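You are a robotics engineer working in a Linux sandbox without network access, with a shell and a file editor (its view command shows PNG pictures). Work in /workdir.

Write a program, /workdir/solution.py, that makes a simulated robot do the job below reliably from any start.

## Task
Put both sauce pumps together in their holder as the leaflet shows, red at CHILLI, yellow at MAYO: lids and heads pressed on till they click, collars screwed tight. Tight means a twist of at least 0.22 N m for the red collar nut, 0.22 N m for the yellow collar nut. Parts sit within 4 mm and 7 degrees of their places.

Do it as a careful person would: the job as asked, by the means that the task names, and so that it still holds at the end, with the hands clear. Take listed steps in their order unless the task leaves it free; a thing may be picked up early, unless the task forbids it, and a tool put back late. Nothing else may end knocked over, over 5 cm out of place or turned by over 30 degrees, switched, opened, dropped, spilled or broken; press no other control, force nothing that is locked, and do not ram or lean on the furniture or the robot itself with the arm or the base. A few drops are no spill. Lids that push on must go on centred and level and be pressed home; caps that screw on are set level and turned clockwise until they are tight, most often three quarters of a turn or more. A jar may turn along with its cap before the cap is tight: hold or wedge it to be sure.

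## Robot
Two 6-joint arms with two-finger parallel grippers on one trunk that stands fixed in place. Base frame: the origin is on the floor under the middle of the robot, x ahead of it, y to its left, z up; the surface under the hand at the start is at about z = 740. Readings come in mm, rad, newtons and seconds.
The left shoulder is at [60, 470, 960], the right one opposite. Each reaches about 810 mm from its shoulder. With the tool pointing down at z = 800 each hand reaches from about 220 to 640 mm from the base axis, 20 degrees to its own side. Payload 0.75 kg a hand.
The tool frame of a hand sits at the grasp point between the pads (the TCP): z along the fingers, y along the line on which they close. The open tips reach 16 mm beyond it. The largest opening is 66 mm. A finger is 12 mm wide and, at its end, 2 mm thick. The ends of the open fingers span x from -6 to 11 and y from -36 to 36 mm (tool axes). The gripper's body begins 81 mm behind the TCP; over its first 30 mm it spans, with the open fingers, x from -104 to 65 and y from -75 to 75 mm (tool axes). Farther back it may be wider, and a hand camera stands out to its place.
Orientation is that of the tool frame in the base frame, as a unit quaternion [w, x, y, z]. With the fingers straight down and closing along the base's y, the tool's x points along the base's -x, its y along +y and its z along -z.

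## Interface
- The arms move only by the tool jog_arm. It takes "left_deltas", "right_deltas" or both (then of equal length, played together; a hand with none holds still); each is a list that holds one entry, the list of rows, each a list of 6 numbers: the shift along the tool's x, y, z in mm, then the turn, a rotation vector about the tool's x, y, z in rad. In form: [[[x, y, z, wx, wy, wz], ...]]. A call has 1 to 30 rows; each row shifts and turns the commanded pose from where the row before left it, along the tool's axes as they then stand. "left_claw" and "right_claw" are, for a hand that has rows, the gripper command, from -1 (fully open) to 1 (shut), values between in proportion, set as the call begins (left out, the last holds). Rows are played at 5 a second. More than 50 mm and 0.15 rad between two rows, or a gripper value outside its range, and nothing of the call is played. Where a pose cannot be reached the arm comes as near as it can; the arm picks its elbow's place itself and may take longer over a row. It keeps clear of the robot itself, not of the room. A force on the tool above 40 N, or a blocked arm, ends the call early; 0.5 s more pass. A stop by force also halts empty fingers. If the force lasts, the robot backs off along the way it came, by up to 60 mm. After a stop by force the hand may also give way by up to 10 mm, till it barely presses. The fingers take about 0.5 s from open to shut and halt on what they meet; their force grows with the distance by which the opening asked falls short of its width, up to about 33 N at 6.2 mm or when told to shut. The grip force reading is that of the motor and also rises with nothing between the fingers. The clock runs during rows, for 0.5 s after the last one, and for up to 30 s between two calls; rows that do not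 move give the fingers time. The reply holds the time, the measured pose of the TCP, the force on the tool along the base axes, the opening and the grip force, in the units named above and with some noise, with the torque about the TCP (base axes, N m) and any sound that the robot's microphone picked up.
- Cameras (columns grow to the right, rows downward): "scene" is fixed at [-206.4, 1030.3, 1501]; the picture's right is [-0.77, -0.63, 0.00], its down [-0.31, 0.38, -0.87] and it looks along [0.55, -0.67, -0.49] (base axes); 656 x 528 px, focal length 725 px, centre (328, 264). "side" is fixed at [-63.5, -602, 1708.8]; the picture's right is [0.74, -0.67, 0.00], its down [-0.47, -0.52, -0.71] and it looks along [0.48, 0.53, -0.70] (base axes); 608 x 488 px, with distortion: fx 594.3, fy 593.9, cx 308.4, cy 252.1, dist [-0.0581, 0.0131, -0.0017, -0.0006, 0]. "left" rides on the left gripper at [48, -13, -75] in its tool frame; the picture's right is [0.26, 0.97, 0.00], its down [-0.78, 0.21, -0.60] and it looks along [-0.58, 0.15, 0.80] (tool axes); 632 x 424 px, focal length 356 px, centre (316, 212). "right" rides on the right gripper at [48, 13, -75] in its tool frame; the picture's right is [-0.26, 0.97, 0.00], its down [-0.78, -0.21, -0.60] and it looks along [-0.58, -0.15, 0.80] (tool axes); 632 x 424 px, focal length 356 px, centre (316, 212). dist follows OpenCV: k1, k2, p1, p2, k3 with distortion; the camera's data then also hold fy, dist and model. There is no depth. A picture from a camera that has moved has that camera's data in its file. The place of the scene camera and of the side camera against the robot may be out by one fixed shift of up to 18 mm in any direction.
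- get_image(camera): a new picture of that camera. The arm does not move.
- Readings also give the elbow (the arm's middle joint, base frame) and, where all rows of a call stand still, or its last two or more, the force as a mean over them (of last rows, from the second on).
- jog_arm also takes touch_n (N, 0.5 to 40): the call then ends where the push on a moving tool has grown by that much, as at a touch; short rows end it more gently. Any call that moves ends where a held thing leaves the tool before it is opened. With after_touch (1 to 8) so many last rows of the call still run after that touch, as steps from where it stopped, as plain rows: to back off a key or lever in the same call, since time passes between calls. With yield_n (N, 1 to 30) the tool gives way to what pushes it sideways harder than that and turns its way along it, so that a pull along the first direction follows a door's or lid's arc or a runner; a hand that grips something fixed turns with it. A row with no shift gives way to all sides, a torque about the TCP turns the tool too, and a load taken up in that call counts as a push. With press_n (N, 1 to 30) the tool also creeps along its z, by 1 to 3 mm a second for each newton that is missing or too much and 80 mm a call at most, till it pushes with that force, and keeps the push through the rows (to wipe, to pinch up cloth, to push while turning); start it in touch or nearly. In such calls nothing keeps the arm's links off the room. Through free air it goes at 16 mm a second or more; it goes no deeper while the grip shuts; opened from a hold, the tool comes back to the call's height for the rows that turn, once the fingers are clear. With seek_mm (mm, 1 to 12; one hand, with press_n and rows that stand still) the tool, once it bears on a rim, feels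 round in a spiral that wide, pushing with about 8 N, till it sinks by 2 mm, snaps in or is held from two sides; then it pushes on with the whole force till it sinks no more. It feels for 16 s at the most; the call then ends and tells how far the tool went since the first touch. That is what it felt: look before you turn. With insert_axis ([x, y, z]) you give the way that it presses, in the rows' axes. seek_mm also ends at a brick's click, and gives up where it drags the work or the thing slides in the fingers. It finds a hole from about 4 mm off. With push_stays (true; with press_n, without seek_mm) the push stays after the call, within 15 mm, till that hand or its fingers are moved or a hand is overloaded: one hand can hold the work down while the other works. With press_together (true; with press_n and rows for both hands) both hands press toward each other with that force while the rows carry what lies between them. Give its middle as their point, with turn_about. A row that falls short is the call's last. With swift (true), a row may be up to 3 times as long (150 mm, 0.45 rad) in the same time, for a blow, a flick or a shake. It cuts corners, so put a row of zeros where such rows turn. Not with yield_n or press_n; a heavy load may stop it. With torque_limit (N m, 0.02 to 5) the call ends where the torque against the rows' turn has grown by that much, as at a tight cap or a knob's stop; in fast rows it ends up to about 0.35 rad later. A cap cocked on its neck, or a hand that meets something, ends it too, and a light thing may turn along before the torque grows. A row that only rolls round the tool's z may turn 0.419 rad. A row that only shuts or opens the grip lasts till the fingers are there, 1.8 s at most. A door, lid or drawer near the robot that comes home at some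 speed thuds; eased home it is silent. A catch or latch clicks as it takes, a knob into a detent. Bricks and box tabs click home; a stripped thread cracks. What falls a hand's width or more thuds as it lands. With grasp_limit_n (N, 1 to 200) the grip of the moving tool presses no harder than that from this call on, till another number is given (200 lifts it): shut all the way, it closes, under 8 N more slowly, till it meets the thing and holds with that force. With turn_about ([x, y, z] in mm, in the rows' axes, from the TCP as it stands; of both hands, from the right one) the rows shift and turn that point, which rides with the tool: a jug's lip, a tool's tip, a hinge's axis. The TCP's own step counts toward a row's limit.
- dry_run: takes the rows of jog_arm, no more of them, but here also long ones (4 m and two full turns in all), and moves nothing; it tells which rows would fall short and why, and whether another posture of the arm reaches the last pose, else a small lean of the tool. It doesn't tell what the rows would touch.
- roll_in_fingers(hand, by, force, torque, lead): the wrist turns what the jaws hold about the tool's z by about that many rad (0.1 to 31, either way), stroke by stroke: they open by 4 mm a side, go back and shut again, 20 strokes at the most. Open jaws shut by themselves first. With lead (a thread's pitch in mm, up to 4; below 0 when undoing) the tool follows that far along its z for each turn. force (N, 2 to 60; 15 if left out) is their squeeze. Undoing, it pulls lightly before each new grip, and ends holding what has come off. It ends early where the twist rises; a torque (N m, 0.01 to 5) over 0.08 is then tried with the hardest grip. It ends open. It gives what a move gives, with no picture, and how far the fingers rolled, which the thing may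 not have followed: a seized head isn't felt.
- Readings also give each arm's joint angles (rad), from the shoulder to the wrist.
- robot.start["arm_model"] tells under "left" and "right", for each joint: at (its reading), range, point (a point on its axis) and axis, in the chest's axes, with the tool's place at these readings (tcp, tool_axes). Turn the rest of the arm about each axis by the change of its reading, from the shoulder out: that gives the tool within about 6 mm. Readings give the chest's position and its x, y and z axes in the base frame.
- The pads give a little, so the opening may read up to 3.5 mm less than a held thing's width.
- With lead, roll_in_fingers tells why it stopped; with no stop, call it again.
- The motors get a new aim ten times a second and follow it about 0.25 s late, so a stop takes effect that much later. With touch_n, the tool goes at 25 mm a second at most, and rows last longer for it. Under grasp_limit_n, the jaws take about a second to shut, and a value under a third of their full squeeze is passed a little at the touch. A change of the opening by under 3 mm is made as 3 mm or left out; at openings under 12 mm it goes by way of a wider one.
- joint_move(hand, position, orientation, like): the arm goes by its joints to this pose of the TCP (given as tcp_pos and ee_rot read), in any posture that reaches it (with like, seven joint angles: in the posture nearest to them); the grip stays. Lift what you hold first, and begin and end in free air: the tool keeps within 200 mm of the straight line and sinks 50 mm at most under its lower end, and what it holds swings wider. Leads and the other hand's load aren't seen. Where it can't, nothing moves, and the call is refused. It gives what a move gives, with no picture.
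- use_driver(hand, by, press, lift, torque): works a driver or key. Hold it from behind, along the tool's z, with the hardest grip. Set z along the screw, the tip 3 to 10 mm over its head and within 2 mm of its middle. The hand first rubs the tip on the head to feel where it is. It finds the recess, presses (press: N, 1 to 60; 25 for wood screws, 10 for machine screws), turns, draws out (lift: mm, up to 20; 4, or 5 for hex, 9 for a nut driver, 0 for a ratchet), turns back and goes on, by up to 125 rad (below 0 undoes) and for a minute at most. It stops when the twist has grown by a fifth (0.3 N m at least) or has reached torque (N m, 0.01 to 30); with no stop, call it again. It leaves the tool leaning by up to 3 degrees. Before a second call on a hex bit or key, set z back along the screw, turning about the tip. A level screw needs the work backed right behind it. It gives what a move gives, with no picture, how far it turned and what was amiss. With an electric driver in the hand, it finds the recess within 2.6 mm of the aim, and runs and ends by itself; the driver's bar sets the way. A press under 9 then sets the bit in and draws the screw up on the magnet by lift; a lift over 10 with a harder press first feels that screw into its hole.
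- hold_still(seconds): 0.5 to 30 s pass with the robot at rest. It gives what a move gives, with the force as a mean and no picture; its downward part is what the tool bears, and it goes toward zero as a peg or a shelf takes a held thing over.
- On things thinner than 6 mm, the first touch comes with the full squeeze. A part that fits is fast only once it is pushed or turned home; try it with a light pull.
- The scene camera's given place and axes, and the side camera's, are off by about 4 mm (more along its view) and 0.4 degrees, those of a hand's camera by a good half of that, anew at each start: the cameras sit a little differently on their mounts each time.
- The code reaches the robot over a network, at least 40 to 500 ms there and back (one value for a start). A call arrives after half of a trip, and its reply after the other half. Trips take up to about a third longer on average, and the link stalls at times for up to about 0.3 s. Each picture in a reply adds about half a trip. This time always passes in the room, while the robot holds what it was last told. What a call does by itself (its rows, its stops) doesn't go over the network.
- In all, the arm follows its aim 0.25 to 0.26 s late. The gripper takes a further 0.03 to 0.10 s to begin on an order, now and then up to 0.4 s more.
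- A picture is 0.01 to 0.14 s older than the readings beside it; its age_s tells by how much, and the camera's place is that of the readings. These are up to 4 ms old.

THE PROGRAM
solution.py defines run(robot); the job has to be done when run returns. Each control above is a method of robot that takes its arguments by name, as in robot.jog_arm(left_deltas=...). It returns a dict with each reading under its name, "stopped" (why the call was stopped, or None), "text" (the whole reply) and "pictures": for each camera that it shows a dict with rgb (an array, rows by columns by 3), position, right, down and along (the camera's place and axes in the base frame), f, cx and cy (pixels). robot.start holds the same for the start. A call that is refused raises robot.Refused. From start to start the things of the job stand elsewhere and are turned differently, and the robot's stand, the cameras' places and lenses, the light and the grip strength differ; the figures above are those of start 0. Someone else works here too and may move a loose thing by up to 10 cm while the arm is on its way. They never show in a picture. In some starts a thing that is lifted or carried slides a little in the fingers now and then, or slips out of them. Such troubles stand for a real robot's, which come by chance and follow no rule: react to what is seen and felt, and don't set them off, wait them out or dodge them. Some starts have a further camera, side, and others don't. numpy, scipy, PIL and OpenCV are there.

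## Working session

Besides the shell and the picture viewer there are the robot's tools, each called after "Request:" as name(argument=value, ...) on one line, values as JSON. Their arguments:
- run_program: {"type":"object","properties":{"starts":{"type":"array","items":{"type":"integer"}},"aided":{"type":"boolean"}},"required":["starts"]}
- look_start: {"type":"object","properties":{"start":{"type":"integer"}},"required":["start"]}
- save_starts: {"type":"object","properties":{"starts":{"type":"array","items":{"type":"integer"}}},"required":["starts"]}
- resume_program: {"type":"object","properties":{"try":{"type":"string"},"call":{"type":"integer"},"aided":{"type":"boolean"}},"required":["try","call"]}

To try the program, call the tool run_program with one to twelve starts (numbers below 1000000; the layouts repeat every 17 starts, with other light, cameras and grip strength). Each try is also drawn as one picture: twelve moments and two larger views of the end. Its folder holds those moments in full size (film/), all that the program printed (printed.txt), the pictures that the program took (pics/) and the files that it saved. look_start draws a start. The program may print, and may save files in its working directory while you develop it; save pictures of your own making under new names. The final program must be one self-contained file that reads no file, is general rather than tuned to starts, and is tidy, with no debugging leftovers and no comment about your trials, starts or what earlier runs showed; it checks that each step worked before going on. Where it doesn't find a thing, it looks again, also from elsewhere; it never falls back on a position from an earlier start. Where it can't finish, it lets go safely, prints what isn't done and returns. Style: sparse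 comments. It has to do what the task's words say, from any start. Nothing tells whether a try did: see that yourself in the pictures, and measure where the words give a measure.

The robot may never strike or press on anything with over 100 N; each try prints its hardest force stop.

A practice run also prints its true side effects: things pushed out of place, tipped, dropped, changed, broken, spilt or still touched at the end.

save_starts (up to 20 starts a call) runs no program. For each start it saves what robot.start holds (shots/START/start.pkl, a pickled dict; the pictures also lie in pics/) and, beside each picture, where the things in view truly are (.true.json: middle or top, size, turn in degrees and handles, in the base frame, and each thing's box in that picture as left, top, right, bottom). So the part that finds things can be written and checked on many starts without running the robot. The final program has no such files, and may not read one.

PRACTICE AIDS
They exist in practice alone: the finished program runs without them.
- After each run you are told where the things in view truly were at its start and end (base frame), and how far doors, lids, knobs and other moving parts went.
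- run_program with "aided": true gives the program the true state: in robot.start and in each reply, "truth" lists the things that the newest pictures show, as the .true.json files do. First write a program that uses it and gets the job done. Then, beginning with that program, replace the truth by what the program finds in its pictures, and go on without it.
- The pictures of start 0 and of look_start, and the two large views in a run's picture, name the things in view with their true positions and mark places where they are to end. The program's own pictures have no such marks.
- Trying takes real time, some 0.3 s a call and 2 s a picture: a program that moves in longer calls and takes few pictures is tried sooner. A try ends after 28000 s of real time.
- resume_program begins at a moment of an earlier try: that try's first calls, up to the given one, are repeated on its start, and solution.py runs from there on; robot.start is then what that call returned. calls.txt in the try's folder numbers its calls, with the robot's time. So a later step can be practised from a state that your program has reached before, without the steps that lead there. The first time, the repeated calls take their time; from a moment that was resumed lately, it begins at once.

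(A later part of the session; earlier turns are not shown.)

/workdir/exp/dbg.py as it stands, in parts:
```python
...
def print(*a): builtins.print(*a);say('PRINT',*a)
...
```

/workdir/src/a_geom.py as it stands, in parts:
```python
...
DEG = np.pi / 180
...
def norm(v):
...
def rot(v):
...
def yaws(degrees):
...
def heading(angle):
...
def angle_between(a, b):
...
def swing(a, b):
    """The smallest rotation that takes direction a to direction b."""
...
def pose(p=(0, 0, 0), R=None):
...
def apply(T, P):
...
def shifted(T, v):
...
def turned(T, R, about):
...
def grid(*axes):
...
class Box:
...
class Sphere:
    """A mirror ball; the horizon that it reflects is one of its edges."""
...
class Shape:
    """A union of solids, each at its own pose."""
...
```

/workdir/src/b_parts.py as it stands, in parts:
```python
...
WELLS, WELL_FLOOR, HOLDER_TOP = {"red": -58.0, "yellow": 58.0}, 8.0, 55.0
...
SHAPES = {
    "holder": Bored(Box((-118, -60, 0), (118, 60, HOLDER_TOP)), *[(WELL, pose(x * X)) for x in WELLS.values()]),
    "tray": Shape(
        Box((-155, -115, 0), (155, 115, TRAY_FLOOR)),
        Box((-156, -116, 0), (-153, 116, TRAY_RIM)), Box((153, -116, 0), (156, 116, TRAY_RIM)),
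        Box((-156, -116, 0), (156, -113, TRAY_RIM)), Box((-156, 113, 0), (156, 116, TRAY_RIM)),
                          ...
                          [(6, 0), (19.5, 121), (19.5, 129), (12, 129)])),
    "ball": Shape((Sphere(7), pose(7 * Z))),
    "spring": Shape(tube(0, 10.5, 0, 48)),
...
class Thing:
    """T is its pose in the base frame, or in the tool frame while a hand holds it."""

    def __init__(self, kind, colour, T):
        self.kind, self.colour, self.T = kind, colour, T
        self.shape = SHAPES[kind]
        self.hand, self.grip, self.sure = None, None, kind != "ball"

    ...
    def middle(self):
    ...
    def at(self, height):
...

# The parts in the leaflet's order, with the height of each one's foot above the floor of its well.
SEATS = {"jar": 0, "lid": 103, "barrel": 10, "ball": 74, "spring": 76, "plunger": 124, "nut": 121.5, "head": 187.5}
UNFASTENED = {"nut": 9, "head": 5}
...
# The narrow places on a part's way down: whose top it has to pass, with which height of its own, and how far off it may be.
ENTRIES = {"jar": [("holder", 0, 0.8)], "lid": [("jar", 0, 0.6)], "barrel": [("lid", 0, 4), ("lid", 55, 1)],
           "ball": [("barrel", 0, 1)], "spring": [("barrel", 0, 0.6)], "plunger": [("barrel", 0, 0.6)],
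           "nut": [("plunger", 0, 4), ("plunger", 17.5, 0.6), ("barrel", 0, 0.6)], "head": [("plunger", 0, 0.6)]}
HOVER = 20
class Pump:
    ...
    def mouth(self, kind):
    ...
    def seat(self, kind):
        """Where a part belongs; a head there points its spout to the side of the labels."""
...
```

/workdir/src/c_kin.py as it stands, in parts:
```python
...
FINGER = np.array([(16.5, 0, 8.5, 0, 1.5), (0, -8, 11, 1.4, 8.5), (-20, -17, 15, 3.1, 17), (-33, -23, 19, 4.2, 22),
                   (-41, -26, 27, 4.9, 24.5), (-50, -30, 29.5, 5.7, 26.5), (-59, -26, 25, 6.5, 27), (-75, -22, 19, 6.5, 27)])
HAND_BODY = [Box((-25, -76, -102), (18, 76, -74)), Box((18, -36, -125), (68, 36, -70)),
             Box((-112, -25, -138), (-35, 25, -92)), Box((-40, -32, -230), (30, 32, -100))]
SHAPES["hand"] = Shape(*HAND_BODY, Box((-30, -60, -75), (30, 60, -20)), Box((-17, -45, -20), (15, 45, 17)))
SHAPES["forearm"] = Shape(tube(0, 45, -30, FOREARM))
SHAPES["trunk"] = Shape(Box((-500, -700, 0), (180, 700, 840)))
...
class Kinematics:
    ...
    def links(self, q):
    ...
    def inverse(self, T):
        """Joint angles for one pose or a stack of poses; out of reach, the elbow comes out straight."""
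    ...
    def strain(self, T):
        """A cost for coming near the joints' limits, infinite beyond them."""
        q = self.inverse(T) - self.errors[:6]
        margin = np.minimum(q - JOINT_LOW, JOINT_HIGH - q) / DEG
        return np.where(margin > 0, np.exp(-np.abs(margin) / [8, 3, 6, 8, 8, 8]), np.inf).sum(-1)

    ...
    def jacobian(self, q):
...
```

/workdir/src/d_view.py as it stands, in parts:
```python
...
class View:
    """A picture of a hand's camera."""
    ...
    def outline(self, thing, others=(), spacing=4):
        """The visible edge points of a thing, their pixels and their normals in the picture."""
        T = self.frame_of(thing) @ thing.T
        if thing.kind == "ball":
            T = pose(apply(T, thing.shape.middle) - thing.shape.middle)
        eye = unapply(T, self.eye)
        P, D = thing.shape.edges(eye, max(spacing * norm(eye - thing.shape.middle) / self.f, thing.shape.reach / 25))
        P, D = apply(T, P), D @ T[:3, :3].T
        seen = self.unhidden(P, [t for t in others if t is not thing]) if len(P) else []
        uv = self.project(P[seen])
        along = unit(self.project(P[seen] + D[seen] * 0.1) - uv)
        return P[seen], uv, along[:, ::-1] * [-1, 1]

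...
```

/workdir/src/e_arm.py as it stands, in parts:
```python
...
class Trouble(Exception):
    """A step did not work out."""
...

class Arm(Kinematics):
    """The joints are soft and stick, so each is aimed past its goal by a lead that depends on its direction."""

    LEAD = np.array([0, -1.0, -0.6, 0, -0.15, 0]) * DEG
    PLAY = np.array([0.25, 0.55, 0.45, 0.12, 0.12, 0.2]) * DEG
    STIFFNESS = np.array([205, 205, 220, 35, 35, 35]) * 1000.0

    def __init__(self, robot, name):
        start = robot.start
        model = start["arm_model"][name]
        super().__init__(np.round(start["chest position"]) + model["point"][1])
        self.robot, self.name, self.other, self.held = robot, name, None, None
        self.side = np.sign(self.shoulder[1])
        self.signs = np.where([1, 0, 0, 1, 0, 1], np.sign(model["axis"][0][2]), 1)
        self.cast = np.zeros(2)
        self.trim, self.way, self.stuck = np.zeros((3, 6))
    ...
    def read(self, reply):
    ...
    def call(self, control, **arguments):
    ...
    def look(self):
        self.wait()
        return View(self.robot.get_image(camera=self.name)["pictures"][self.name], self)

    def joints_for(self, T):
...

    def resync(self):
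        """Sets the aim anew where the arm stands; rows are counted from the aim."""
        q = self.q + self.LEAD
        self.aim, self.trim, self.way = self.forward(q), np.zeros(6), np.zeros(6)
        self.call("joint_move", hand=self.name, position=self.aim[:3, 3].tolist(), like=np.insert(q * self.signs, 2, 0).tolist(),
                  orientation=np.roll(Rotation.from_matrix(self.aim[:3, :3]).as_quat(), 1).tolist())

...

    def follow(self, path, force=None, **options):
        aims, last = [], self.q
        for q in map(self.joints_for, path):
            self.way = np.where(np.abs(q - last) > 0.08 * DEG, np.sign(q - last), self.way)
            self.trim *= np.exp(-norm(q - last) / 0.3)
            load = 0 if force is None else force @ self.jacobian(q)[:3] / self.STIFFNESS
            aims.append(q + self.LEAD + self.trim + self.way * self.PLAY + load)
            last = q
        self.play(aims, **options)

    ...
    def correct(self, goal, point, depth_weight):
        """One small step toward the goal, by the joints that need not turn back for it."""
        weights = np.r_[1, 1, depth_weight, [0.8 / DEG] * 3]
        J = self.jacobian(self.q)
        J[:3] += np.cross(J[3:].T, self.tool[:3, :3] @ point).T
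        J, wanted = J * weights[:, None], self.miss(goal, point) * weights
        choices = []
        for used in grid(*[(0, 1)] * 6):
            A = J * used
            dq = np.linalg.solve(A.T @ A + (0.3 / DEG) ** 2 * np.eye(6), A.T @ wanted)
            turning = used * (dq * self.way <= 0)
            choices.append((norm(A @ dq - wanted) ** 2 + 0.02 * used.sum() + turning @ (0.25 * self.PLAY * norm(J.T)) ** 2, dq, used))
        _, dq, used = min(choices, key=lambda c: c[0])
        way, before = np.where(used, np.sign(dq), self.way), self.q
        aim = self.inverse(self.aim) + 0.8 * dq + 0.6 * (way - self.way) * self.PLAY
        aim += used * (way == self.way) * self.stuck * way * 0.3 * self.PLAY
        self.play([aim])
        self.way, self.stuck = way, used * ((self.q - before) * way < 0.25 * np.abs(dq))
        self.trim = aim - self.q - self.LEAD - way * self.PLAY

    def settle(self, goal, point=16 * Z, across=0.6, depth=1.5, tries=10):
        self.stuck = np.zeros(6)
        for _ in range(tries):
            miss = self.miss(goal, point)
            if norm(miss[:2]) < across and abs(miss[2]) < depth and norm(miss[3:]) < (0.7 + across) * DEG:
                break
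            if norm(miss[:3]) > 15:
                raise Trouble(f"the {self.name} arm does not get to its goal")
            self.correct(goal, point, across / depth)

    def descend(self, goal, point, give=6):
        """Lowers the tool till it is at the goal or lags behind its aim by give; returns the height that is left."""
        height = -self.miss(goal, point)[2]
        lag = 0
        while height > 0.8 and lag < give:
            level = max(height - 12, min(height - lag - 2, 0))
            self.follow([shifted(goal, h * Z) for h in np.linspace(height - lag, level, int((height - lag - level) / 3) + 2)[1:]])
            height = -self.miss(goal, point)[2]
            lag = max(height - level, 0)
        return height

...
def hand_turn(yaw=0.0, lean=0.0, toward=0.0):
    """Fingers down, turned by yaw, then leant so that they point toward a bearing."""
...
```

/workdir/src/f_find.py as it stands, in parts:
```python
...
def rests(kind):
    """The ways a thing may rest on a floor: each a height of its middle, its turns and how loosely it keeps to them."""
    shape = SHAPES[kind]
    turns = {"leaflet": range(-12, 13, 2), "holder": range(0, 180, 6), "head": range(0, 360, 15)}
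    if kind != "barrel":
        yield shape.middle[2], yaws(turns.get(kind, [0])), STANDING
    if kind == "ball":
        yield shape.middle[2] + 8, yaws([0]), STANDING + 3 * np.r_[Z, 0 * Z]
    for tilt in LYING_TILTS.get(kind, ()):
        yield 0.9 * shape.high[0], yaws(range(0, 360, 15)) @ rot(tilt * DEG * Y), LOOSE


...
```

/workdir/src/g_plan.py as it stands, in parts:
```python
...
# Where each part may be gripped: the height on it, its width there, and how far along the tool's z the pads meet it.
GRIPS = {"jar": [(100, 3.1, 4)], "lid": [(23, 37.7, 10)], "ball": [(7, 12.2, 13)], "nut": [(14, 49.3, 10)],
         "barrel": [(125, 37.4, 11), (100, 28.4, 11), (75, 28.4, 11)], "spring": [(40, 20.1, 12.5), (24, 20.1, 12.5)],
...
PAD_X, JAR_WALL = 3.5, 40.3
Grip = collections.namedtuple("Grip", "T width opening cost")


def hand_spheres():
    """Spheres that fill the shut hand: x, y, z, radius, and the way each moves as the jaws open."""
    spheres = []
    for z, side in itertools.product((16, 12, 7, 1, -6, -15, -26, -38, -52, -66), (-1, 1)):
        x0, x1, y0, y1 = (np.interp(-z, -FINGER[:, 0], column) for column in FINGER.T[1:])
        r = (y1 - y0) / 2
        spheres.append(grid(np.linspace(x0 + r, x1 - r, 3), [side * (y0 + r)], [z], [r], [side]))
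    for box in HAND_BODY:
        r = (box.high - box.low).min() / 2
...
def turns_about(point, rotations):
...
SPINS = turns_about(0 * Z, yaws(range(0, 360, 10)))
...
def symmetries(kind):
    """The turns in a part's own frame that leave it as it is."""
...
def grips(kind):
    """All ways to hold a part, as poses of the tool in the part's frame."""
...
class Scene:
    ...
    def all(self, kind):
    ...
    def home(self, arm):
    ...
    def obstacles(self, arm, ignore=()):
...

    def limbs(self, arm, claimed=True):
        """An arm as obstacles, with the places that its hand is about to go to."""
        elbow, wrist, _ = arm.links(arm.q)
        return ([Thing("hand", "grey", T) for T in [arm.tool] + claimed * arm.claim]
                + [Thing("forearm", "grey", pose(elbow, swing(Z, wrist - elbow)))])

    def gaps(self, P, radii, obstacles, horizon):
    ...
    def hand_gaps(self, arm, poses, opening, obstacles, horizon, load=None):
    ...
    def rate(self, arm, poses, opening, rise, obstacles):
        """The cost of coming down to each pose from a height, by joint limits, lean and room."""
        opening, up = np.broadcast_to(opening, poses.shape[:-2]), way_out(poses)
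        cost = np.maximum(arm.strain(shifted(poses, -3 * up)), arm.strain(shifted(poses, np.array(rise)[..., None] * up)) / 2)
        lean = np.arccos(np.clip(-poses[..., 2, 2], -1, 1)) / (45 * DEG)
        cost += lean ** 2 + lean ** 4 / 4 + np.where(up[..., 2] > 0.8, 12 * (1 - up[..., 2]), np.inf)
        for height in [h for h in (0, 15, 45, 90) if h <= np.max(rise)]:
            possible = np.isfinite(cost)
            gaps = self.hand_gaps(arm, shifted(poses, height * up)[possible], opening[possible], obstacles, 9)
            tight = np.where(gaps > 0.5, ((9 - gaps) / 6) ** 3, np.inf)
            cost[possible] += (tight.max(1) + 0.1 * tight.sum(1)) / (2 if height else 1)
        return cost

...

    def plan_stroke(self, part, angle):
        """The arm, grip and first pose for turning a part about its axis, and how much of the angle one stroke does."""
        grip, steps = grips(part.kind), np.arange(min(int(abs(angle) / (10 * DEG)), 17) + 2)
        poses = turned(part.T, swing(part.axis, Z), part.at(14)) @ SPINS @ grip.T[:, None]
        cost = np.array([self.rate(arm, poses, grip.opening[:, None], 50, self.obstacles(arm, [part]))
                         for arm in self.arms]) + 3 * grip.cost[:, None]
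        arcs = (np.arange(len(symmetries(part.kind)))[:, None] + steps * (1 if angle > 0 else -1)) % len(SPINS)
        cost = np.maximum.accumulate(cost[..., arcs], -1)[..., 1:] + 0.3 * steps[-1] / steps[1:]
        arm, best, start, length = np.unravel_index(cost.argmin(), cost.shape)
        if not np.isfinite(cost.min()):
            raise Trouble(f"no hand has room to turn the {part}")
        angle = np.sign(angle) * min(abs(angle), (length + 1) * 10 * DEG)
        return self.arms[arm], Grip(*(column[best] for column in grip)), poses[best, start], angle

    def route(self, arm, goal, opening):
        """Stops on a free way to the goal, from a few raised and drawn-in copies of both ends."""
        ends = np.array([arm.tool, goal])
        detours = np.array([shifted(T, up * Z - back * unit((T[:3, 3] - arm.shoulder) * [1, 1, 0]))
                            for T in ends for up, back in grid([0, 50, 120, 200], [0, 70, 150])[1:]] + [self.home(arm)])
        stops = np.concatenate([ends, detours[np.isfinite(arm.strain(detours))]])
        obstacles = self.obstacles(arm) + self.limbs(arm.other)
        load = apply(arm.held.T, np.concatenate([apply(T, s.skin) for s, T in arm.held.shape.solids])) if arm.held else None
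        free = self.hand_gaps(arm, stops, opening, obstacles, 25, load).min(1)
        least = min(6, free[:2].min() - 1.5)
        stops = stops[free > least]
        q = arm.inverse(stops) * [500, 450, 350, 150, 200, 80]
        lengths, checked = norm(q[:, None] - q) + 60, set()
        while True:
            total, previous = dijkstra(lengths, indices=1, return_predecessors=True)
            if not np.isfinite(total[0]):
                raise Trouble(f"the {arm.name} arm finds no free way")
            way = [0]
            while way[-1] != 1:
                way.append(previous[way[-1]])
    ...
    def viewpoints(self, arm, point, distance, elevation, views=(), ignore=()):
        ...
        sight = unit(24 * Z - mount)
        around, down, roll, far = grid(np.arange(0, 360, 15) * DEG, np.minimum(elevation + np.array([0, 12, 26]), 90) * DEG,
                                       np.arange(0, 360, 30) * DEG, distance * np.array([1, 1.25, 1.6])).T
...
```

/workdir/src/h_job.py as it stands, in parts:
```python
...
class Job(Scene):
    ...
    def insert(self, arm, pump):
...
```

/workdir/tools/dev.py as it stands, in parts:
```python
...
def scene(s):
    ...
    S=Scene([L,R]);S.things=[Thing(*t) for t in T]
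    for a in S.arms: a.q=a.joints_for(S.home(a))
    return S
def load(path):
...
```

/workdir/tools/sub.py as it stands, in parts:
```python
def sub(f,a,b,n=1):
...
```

```bash
cd /workdir; cat tools/lg.sh tools/plan.py tools/sub.py; cp -r src src_bak1
python3 - <<'E'
import sys; sys.path.insert(0,'tools')
from sub import sub
f='src/e_arm.py'
s=open(f).read()
a=s.index('class Arm(');b=s.index('    def __init__')
s=s[:a]+'''class Arm(Kinematics):
    """The joints are soft and stick, so each is aimed past its goal by a lead that depends on its load and direction."""

    SAG = np.array([0, 2.4, 1.35, 3, 2.25, 0]) * DEG / 1000
    PLAY = np.array([0.27, 0.1, 0.5, 0.2, 0.15, 0.3]) * DEG
    STIFFNESS = np.array([205, 205, 220, 35, 35, 35]) * 1000.0

'''+s[b:]
open(f,'w').write(s)
sub(f,'''        return View(self.robot.get_image(camera=self.name)["pictures"][self.name], self)
''','''        return View(self.call("get_image", camera=self.name)["pictures"][self.name], self)
''')
sub(f,'''    def resync(self):
        """Sets the aim anew where the arm stands; rows are counted from the aim."""
        q = self.q + self.LEAD
''','''    def lead(self, q, way=0, push=0):
        lift = self.jacobian(q)[2]
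        play = self.PLAY + [0, 0.54, 0, 0, 0, 0] * np.abs(self.SAG * lift)
        return (self.SAG - push / self.STIFFNESS) * lift + way * play

    def resync(self):
        """Sets the aim anew where the arm stands; rows are counted from the aim."""
        q = self.q + self.lead(self.q)
''')
sub(f,'def follow(self, path, force=None, **options):','def follow(self, path, push=0, **options):')
sub(f,'''            load = 0 if force is None else force @ self.jacobian(q)[:3] / self.STIFFNESS
            aims.append(q + self.LEAD + self.trim + self.way * self.PLAY + load)
''','''            aims.append(q + self.trim + self.lead(q, self.way, push))
''')
sub(f,'''        choices = []
        for used''','''        play, choices = self.lead(self.q, 1) - self.lead(self.q), []
        for used''')
sub(f,'(0.25 * self.PLAY * norm(J.T))','(0.25 * play * norm(J.T))')
sub(f,'''        aim = self.inverse(self.aim) + 0.8 * dq + 0.6 * (way - self.way) * self.PLAY
        aim += used * (way == self.way) * self.stuck * way * 0.3 * self.PLAY
        self.play([aim])
''','''        aim = self.inverse(self.aim) + 0.8 * dq + 0.6 * (way - self.way) * play
        aim += used * (way == self.way) * self.stuck * way * 0.3 * play
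        expected, leeway = self.q + dq + self.lead(self.q, way), 1.3 * play + 0.3 * DEG
        aim = np.where(used, np.clip(aim, expected - leeway, expected + leeway), aim)
        self.play([aim])
''')
sub(f,'self.trim = aim - self.q - self.LEAD - way * self.PLAY','self.trim = np.clip(aim - self.q - self.lead(self.q, way), -leeway, leeway)')
sub(f,'def settle(self, goal, point=16 * Z, across=0.6, depth=1.5, tries=10):','def settle(self, goal, point=16 * Z, across=0.9, depth=1.5, tries=5):')
sub(f,'''    def descend(self''','''    def raised(self, T, point, height):
        """The pose in which the shoulder alone has lifted a point of the tool by this much."""
        out = heading(self.inverse(T)[0])
        return turned(T, rot(np.cross(out, Z) * height / ((apply(T, point) - self.shoulder) @ out)), self.shoulder)

    def dip(self, point, level, give=6):
        """Lowers a point by the shoulder alone, so that the other joints stay as they are; returns the height that is left."""
        shoulder, lag = np.eye(6)[1], 0
        aim = self.inverse(self.aim) + shoulder * (self.lead(self.q, 1) - self.lead(self.q, self.way))
        lever = (apply(self.tool, point) - self.shoulder) @ heading(self.q[0])
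        height = asked = apply(self.tool, point)[2] - level
        self.way = np.where(shoulder, 1, self.way)
        while height > 1 and lag < give - 0.5:
            step = min(height, give - lag) if lag > 0 else height
            aims = np.linspace(aim, aim + shoulder * step / lever, int(step / 3) + 2)
            self.play(aims[1:])
            aim, asked, height = aims[-1], asked - step, apply(self.tool, point)[2] - level
            lag = height - asked
        return height

    def descend(self''')
f='src/c_kin.py'
sub(f,'np.exp(-np.abs(margin) / [8, 3, 6, 8, 8, 8]), np.inf).sum(-1)','np.exp(-np.abs(margin) / [8, 3, 12, 8, 8, 8]), np.inf) @ [1, 1, 2.5, 1, 1, 1]')
sub(f,'''SHAPES["forearm"]''','''SHAPES["fist"] = Shape(*HAND_BODY, Box((-30, -27, -75), (30, 27, -20)), Box((-17, -17, -20), (15, 17, 0)), Box((-8, -9, 0), (11, 9, 17)))
SHAPES["forearm"]''')
f='src/b_parts.py'
sub(f,'Shape((Sphere(7), pose(7 * Z)))','Shape(Sphere(7))')
sub(f,'"ball": 74','"ball": 81')
sub(f,"with the height of each one's foot above the floor of its well.","with the height of each one's foot (the ball's middle) above the floor of its well.")
sub(f,'''ENTRIES = {"jar": [("holder", 0, 0.8)], "lid": [("jar", 0, 0.6)], "barrel": [("lid", 0, 4), ("lid", 55, 1)],
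           "ball": [("barrel", 0, 1)], "spring": [("barrel", 0, 0.6)], "plunger": [("barrel", 0, 0.6)],
           "nut": [("plunger", 0, 4), ("plunger", 17.5, 0.6), ("barrel", 0, 0.6)], "head": [("plunger", 0, 0.6)]}''',
'''ENTRIES = {"jar": [("holder", 0, 1.1)], "lid": [("jar", 0, 0.8)], "barrel": [("lid", 0, 4), ("lid", 55, 1.2)],
           "ball": [("barrel", 0, 1.2)], "spring": [("barrel", 0, 0.8)], "plunger": [("barrel", 0, 0.8)],
           "nut": [("plunger", 0, 4), ("plunger", 17.5, 0.8), ("barrel", 0, 0.8)], "head": [("plunger", 0, 0.8)]}''')
sub('src/d_view.py','T = pose(apply(T, thing.shape.middle) - thing.shape.middle)','T = pose(T[:3, 3])')
f='src/f_find.py'
sub(f,'yield shape.middle[2], yaws(','yield shape.middle[2] - shape.low[2], yaws(')
sub(f,'yield shape.middle[2] + 8, yaws([0])','yield shape.high[2] + 8, yaws([0])')
sub('src/g_plan.py','"ball": [(7, 12.2, 13)]','"ball": [(0, 12.2, 13)]')
sub('tools/dev.py',"    for a in S.arms: a.q=","    for t in S.all('ball'): t.T=t.T@pose(7*Z)\n    for a in S.arms: a.q=")
E
head -c 1500 runs/031_start11/calls.txt | head -12; python3 - <<'E'
import pickle
C=pickle.load(open('/workdir/runs/031_start11/calls.pkl','rb'));print(len(C),C[-1]['t'])
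E
```

```text
#!/bin/bash
# lg.sh run from to [width]: squeezed log lines between two call numbers
awk -v a=$2 -v b=$3 '$1+0>=a && $1+0<=b' /workdir/runs/$1/log.txt | sed 's/ slack.*//; s/\[ */[/g; s/ *\]/]/g; s/  */ /g; s/truth d/T/g' | cut -c1-${4:-150}
import sys; sys.path.insert(0,'tools')
from dev import *
lean=lambda T:angle_between(T[:3,2],-Z)/DEG
for s in map(int,sys.argv[1:]):
    S=scene(s);t0=time.process_time();pumps=[Pump(c,S.all('holder')[0]) for c in WELLS];out=[]
    for t in S.all('lid'): t.T=turned(t.T,swing(t.axis,Z),t.middle)
    for kind in SEATS:
        for p in pumps:
            ps=[t for t in S.all(kind) if t.colour in(p.colour,'grey') and not any(t in q.parts.values() for q in pumps)]
            side=np.sign(p.mouth('holder')[1]-p.holder.T[1,3]);part=max(ps,key=lambda t:side*t.middle[1]);txt=f'{p.colour[0]}{kind[:4]}'
            if kind=='spring' and abs(part.axis[2])<.5 and part.axis[0]>0: part.T=part.T@symmetries(kind)[1]
            try:
              for leg in range(3):
                arm,g,place=S.plan_transfer(part,p)
                P,c=S.rate_grips(arm,part,g,part.T);G=P[c.argmin()];gap=S.hand_gaps(arm,G[None],g.opening,S.obstacles(arm),20).min()
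                n1=len(S.route(arm,shifted(G,45*Z),66))
                arm.q=arm.joints_for(shifted(G,60*Z));part.T=inv(g.T);part.hand=arm;arm.held=part
                P,c2=S.rate_fitting(arm,part,g,p) if place is None else S.rate_grips(arm,part,g,place);F=P[c2.argmin()]
                up=p.mouth(ENTRIES[kind][0][0])[2]+HOVER-apply(F@part.T,part.shape.hull)[:,2].min() if place is None else 25
                n2=len(S.route(arm,shifted(F,up*Z),g.width));arm.q=arm.joints_for(shifted(F,up*Z))
                txt+=f' {arm.name[0].upper()}{lean(G):.0f}>{lean(F):.0f} g{gap:.0f} c{c.min()+c2.min():.0f} r{n1}{n2}'
                if place is None:
                    arm.claim=[F];m=p.mouth(ENTRIES[kind][0][0])+10*Z
                    class V: eye=apply(arm.tool,arm.mount[:3,3])
                    A=S.viewpoints(arm.other,m,190,15,[V],[part,*p.parts.values()]);S.route(arm.other,A[0],66)
                    class W: eye=apply(A[0],arm.other.mount[:3,3])
                    B=S.viewpoints(arm.other,m,190,15,[V,W],[part,*p.parts.values()]);e2=apply(B[0],arm.other.mount[:3,3]);arm.claim=[]
                    txt+=f' o{norm(W.eye-m):.0f}/{90-angle_between(W.eye-m,Z)/DEG:.0f}/{angle_between(W.eye-m,e2-m)/DEG:.0f}'
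                part.hand=arm.held=None;part.T=p.seat(kind) if place is None else place
                arm.q=arm.joints_for(shifted(F,45*Z));S.route(arm,S.home(arm),g.opening);arm.q=arm.joints_for(S.home(arm))
                if place is None: break
            except (Trouble,IndexError) as e:
                txt+=f' !!! {e}'
                for a in S.arms: a.q=a.joints_for(S.home(a));a.held=None;a.claim=[]
            part.hand=None;part.T=p.seat(kind);p.parts[kind]=part;out.append(txt)
    print('==',s%17,f'{time.process_time()-t0:.0f}s','; '.join(out),flush=True)
def sub(f,a,b,n=1):
    s=open(f).read(); assert a in s,(f,a); open(f,'w').write(s.replace(a,b,n))
1 0.8 s joint_move
2 1.6 s joint_move
3 1.6 s dry_run
4 4.0 s jog_arm
5 4.1 s dry_run
6 7.4 s jog_arm
7 8.1 s jog_arm
8 8.2 s get_image
9 10.2 s jog_arm
10 11.0 s jog_arm
11 11.1 s get_image
12 13.3 s jog_arm
1091 1832.3
```

```bash
cd /workdir && python3 - <<'E'
import sys; sys.path.insert(0,'tools')
from sub import sub
f='src/g_plan.py'
sub(f,'''    def limbs(self, arm, claimed=True):
        """An arm as obstacles, with the places that its hand is about to go to."""
        elbow, wrist, _ = arm.links(arm.q)
        return ([Thing("hand", "grey", T) for T in [arm.tool] + claimed * arm.claim]
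                + [Thing("forearm", "grey", pose(elbow, swing(Z, wrist - elbow)))])
''','''    def limbs_at(self, arm, T, width):
        elbow, wrist, _ = arm.links(arm.inverse(T))
        return [Thing("hand" if width > 2 else "fist", "grey", T), Thing("forearm", "grey", pose(elbow, swing(Z, wrist - elbow)))]

    def limbs(self, arm, claimed=True):
        """An arm as obstacles, with the places that its hand is about to go to."""
        return self.limbs_at(arm, arm.tool, arm.width) + [Thing("hand", "grey", T) for T in claimed * arm.claim]
''')
sub(f,'tight = np.where(gaps > 0.5, ((9 - gaps) / 6) ** 3, np.inf)','tight = np.where(gaps > -1, ((9 - gaps) / 6) ** 3 + 15 * (gaps < 0.5), np.inf)')
s=open(f).read()
a=s.index('    def plan_stroke');b=s.index('    def route')
s=s[:a]+'''    def plan_stroke(self, arm, part, angle, beside=()):
        """How the arm best turns a seated part about its axis, by as much of the angle as one stroke can do."""
        grip, steps = grips(part.kind), np.arange(min(int(abs(angle) / (10 * DEG)), 17) + 2)
        poses = turned(part.T, swing(part.axis, Z), part.at(14)) @ symmetries(part.kind) @ grip.T[:, None]
        poses = poses if part.kind != "head" else turns_about(part.at(14), SPINS[:, :3, :3]) @ poses
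        cost = self.rate(arm, poses, grip.opening[:, None], 50, [*self.obstacles(arm, [part]), *beside]) + 3 * grip.cost[:, None]
        arcs = (np.arange(len(symmetries(part.kind)))[:, None] + steps * (1 if angle > 0 else -1)) % len(SPINS)
        cost = np.maximum.accumulate(cost[:, arcs], -1)[..., 1:] + 0.3 * steps[-1] / steps[1:]
        best, start, length = np.unravel_index(cost.argmin(), cost.shape)
        angle = np.sign(angle) * min(abs(angle), (length + 1) * 10 * DEG)
        return Stroke(cost.min(), arm, Grip(*(column[best] for column in grip)), poses[best, start], angle)

    def plan_touches(self, arm, centre, radius, width, leans):
        """The best few poses for setting the fingertips down on a circle, pointing to its middle."""
        poses = []
        for toward, lean, flip in grid(np.arange(0, 360, 15), leans, (0, 180)) * DEG:
            R = hand_turn(toward + flip, lean, toward)
            tip = [FINGER[0, 2] * (1 - np.sign(R[2, 0].round(2))) / 2, 0, FINGER[0, 0]]
            poses.append(pose(centre - radius * heading(toward) - R @ tip, R))
        costs = self.rate(arm, shifted(np.array(poses), 6 * Z), width, 30, self.obstacles(arm))
        return [Touch(costs[k], arm, poses[k], width) for k in np.argsort(costs)[:4]]

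    def plan_brace(self, nut, lid, angle):
        """Where one hand bears on the lid so that the other has room to turn the nut."""
        touches = [touch for arm in self.arms for touch in self.plan_touches(arm, lid.at(12), 37, 0, (40, 48, 56, 64))]
        return cheapest([t._replace(cost=t.cost + self.plan_stroke(t.arm.other, nut, angle, self.limbs_at(t.arm, t.T, 0)).cost)
                         for t in touches])

'''+s[b:]
open(f,'w').write(s)
sub(f,'''Grip = collections.namedtuple("Grip", "T width opening cost")
''','''Grip = collections.namedtuple("Grip", "T width opening cost")
Stroke = collections.namedtuple("Stroke", "cost arm grip T angle")
Touch = collections.namedtuple("Touch", "cost arm T width")


def cheapest(plans):
    best = min(plans, key=lambda plan: plan.cost)
    if not np.isfinite(best.cost):
        raise Trouble("no hand has room for the next step")
    return best
''')
sub(f,'''        poses = turned(part.T, swing(part.axis, Z), part.at(14)) @ symmetries(part.kind) @ grip.T[:, None]
        poses = poses if part.kind != "head" else turns_about(part.at(14), SPINS[:, :3, :3]) @ poses
''','''        poses = turned(part.T, swing(part.axis, Z), part.at(14)) @ SPINS @ grip.T[:, None]
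''')
sub(f,'np.minimum(elevation + np.array([0, 12, 26]), 90) * DEG','np.minimum(elevation + np.array([0, 12, 26]) * DEG, 90 * DEG)')
sub('tools/plan.py','m,190,15,','m,190,10*DEG,',2)
E
cat > tools/brace.py <<'E'
import sys; sys.path.insert(0,'tools')
from dev import *
lean=lambda T:angle_between(T[:3,2],-Z)/DEG
for s in map(int,sys.argv[1:]):
    S=scene(s);t0=time.process_time();pumps=[Pump(c,S.all('holder')[0]) for c in WELLS];out=[]
    for kind in list(SEATS)[:-1]:
        for p in pumps:
            ps=[t for t in S.all(kind) if t.colour in(p.colour,'grey') and not any(t in q.parts.values() for q in pumps)]
            if ps: ps[0].T=p.seat(kind);p.parts[kind]=ps[0]
    for p in pumps:
        try:
            t=S.plan_brace(p.parts['nut'],p.parts['lid'],-60*DEG);a=t.arm;n1=len(S.route(a,shifted(t.T,30*Z),0));a.q=a.joints_for(t.T);a.width=0
            k=S.plan_stroke(a.other,p.parts['nut'],-60*DEG,S.limbs(a));n2=len(S.route(a.other,shifted(k.T,50*Z),66))
            g=S.hand_gaps(a,shifted(t.T,6*Z)[None],0,[p.parts['nut']],30).min();g2=S.hand_gaps(a.other,np.array([turned(k.T,rot(x*Z),p.parts['nut'].at(14)) for x in (0,k.angle)]),66,S.limbs(a),30).min()
            out.append(f'{p.mouth("lid")[:2].round()} {a.name[0]} c{t.cost:.1f} lean{lean(t.T):.0f} xz{t.T[2,0]:.1f} g{g:.0f} | c{k.cost:.1f} lean{lean(k.T):.0f} a{k.angle/DEG:.0f} g{g2:.0f} r{n1}{n2}')
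        except Trouble as e: out.append(f'!!! {e}')
        for a in S.arms: a.q=a.joints_for(S.home(a));a.width=66
    print(s%17,f'{time.process_time()-t0:.0f}s',' ;; '.join(out),flush=True)
E
python3 tools/brace.py $(seq 102 118)
```

```text
0 1s [527.  75.] r c5.0 lean48 xz0.7 g5 | c2.9 lean24 a-30 g8 r12 ;; [426. 133.] r c4.2 lean48 xz0.7 g5 | c2.2 lean16 a-60 g7 r21
1 1s [505. -65.] l c7.0 lean40 xz0.6 g5 | c5.2 lean48 a-20 g5 r21 ;; [506.  51.] r c7.0 lean40 xz0.6 g5 | c5.2 lean40 a-10 g5 r21
2 2s [427. 125.] r c4.2 lean40 xz0.6 g5 | c2.2 lean24 a-60 g12 r12 ;; [528.  68.] r c5.1 lean48 xz0.7 g5 | c3.1 lean24 a-30 g8 r12
3 1s [434. -87.] l c4.0 lean40 xz0.6 g5 | c2.2 lean24 a-60 g10 r11 ;; [544. -53.] l c5.4 lean48 xz0.7 g5 | c3.3 lean32 a-40 g4 r11
4 1s [489. 157.] r c5.0 lean56 xz0.8 g6 | c2.1 lean8 a-60 g7 r21 ;; [509.  43.] r c8.1 lean40 xz0.6 g5 | c6.1 lean24 a-10 g5 r12
5 1s [479. -19.] l c5.3 lean40 xz0.6 g5 | c3.6 lean32 a-20 g6 r12 ;; [ 493. -134.] l c5.1 lean48 xz0.7 g5 | c2.8 lean16 a-30 g6 r21
6 1s [527. -64.] l c5.0 lean48 xz0.7 g5 | c3.0 lean32 a-50 g5 r11 ;; [411. -61.] l c4.0 lean40 xz0.6 g5 | c2.2 lean24 a-60 g11 r11
7 2s [ 497. -144.] l c5.1 lean56 xz0.8 g6 | c2.3 lean8 a-50 g6 r22 ;; [463. -33.] l c4.7 lean40 xz0.6 g5 | c3.0 lean24 a-20 g10 r12
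8 1s [492.  19.] r c6.7 lean40 xz0.6 g5 | c4.9 lean32 a-10 g28 r11 ;; [442. 124.] r c4.4 lean48 xz0.7 g5 | c2.3 lean16 a-50 g10 r21
9 1s [551.  -7.] l c7.1 lean48 xz0.7 g5 | c5.1 lean32 a-10 g5 r12 ;; [ 550. -123.] l c6.9 lean48 xz-0.7 g5 | c4.2 lean40 a-20 g6 r21
10 1s [493. 111.] r c5.9 lean56 xz0.8 g6 | c3.1 lean16 a-30 g5 r21 ;; [448.   4.] r c4.3 lean40 xz0.6 g5 | c2.5 lean24 a-40 g10 r12
11 2s [475.  80.] r c6.0 lean48 xz0.7 g5 | c3.9 lean40 a-20 g5 r21 ;; [425. -25.] r c4.3 lean40 xz0.6 g5 | c2.5 lean24 a-40 g13 r12
12 1s [505.  79.] r c5.8 lean48 xz0.7 g5 | c3.7 lean32 a-20 g6 r21 ;; [515. -37.] r c6.9 lean40 xz0.6 g5 | c5.2 lean32 a-10 g5 r12
13 1s [512.  40.] l c6.8 lean40 xz0.6 g5 | c5.1 lean32 a-20 g3 r12 ;; [518. -76.] l c6.3 lean48 xz0.7 g5 | c4.2 lean40 a-20 g6 r21
14 2s [376.  43.] r c3.9 lean40 xz0.6 g5 | c2.2 lean24 a-60 g8 r12 ;; [491.  33.] r c4.6 lean48 xz0.7 g5 | c2.6 lean24 a-40 g8 r12
15 2s [491.  91.] r c5.4 lean48 xz0.7 g5 | c3.3 lean32 a-30 g5 r21 ;; [484. -25.] r c5.9 lean40 xz0.6 g5 | c4.2 lean32 a-20 g4 r12
16 1s [540. -53.] l c10.2 lean48 xz0.7 g5 | c8.1 lean40 a-10 g2 r21 ;; [494.  53.] l c6.4 lean40 xz0.6 g5 | c4.6 lean32 a-20 g4 r12
```

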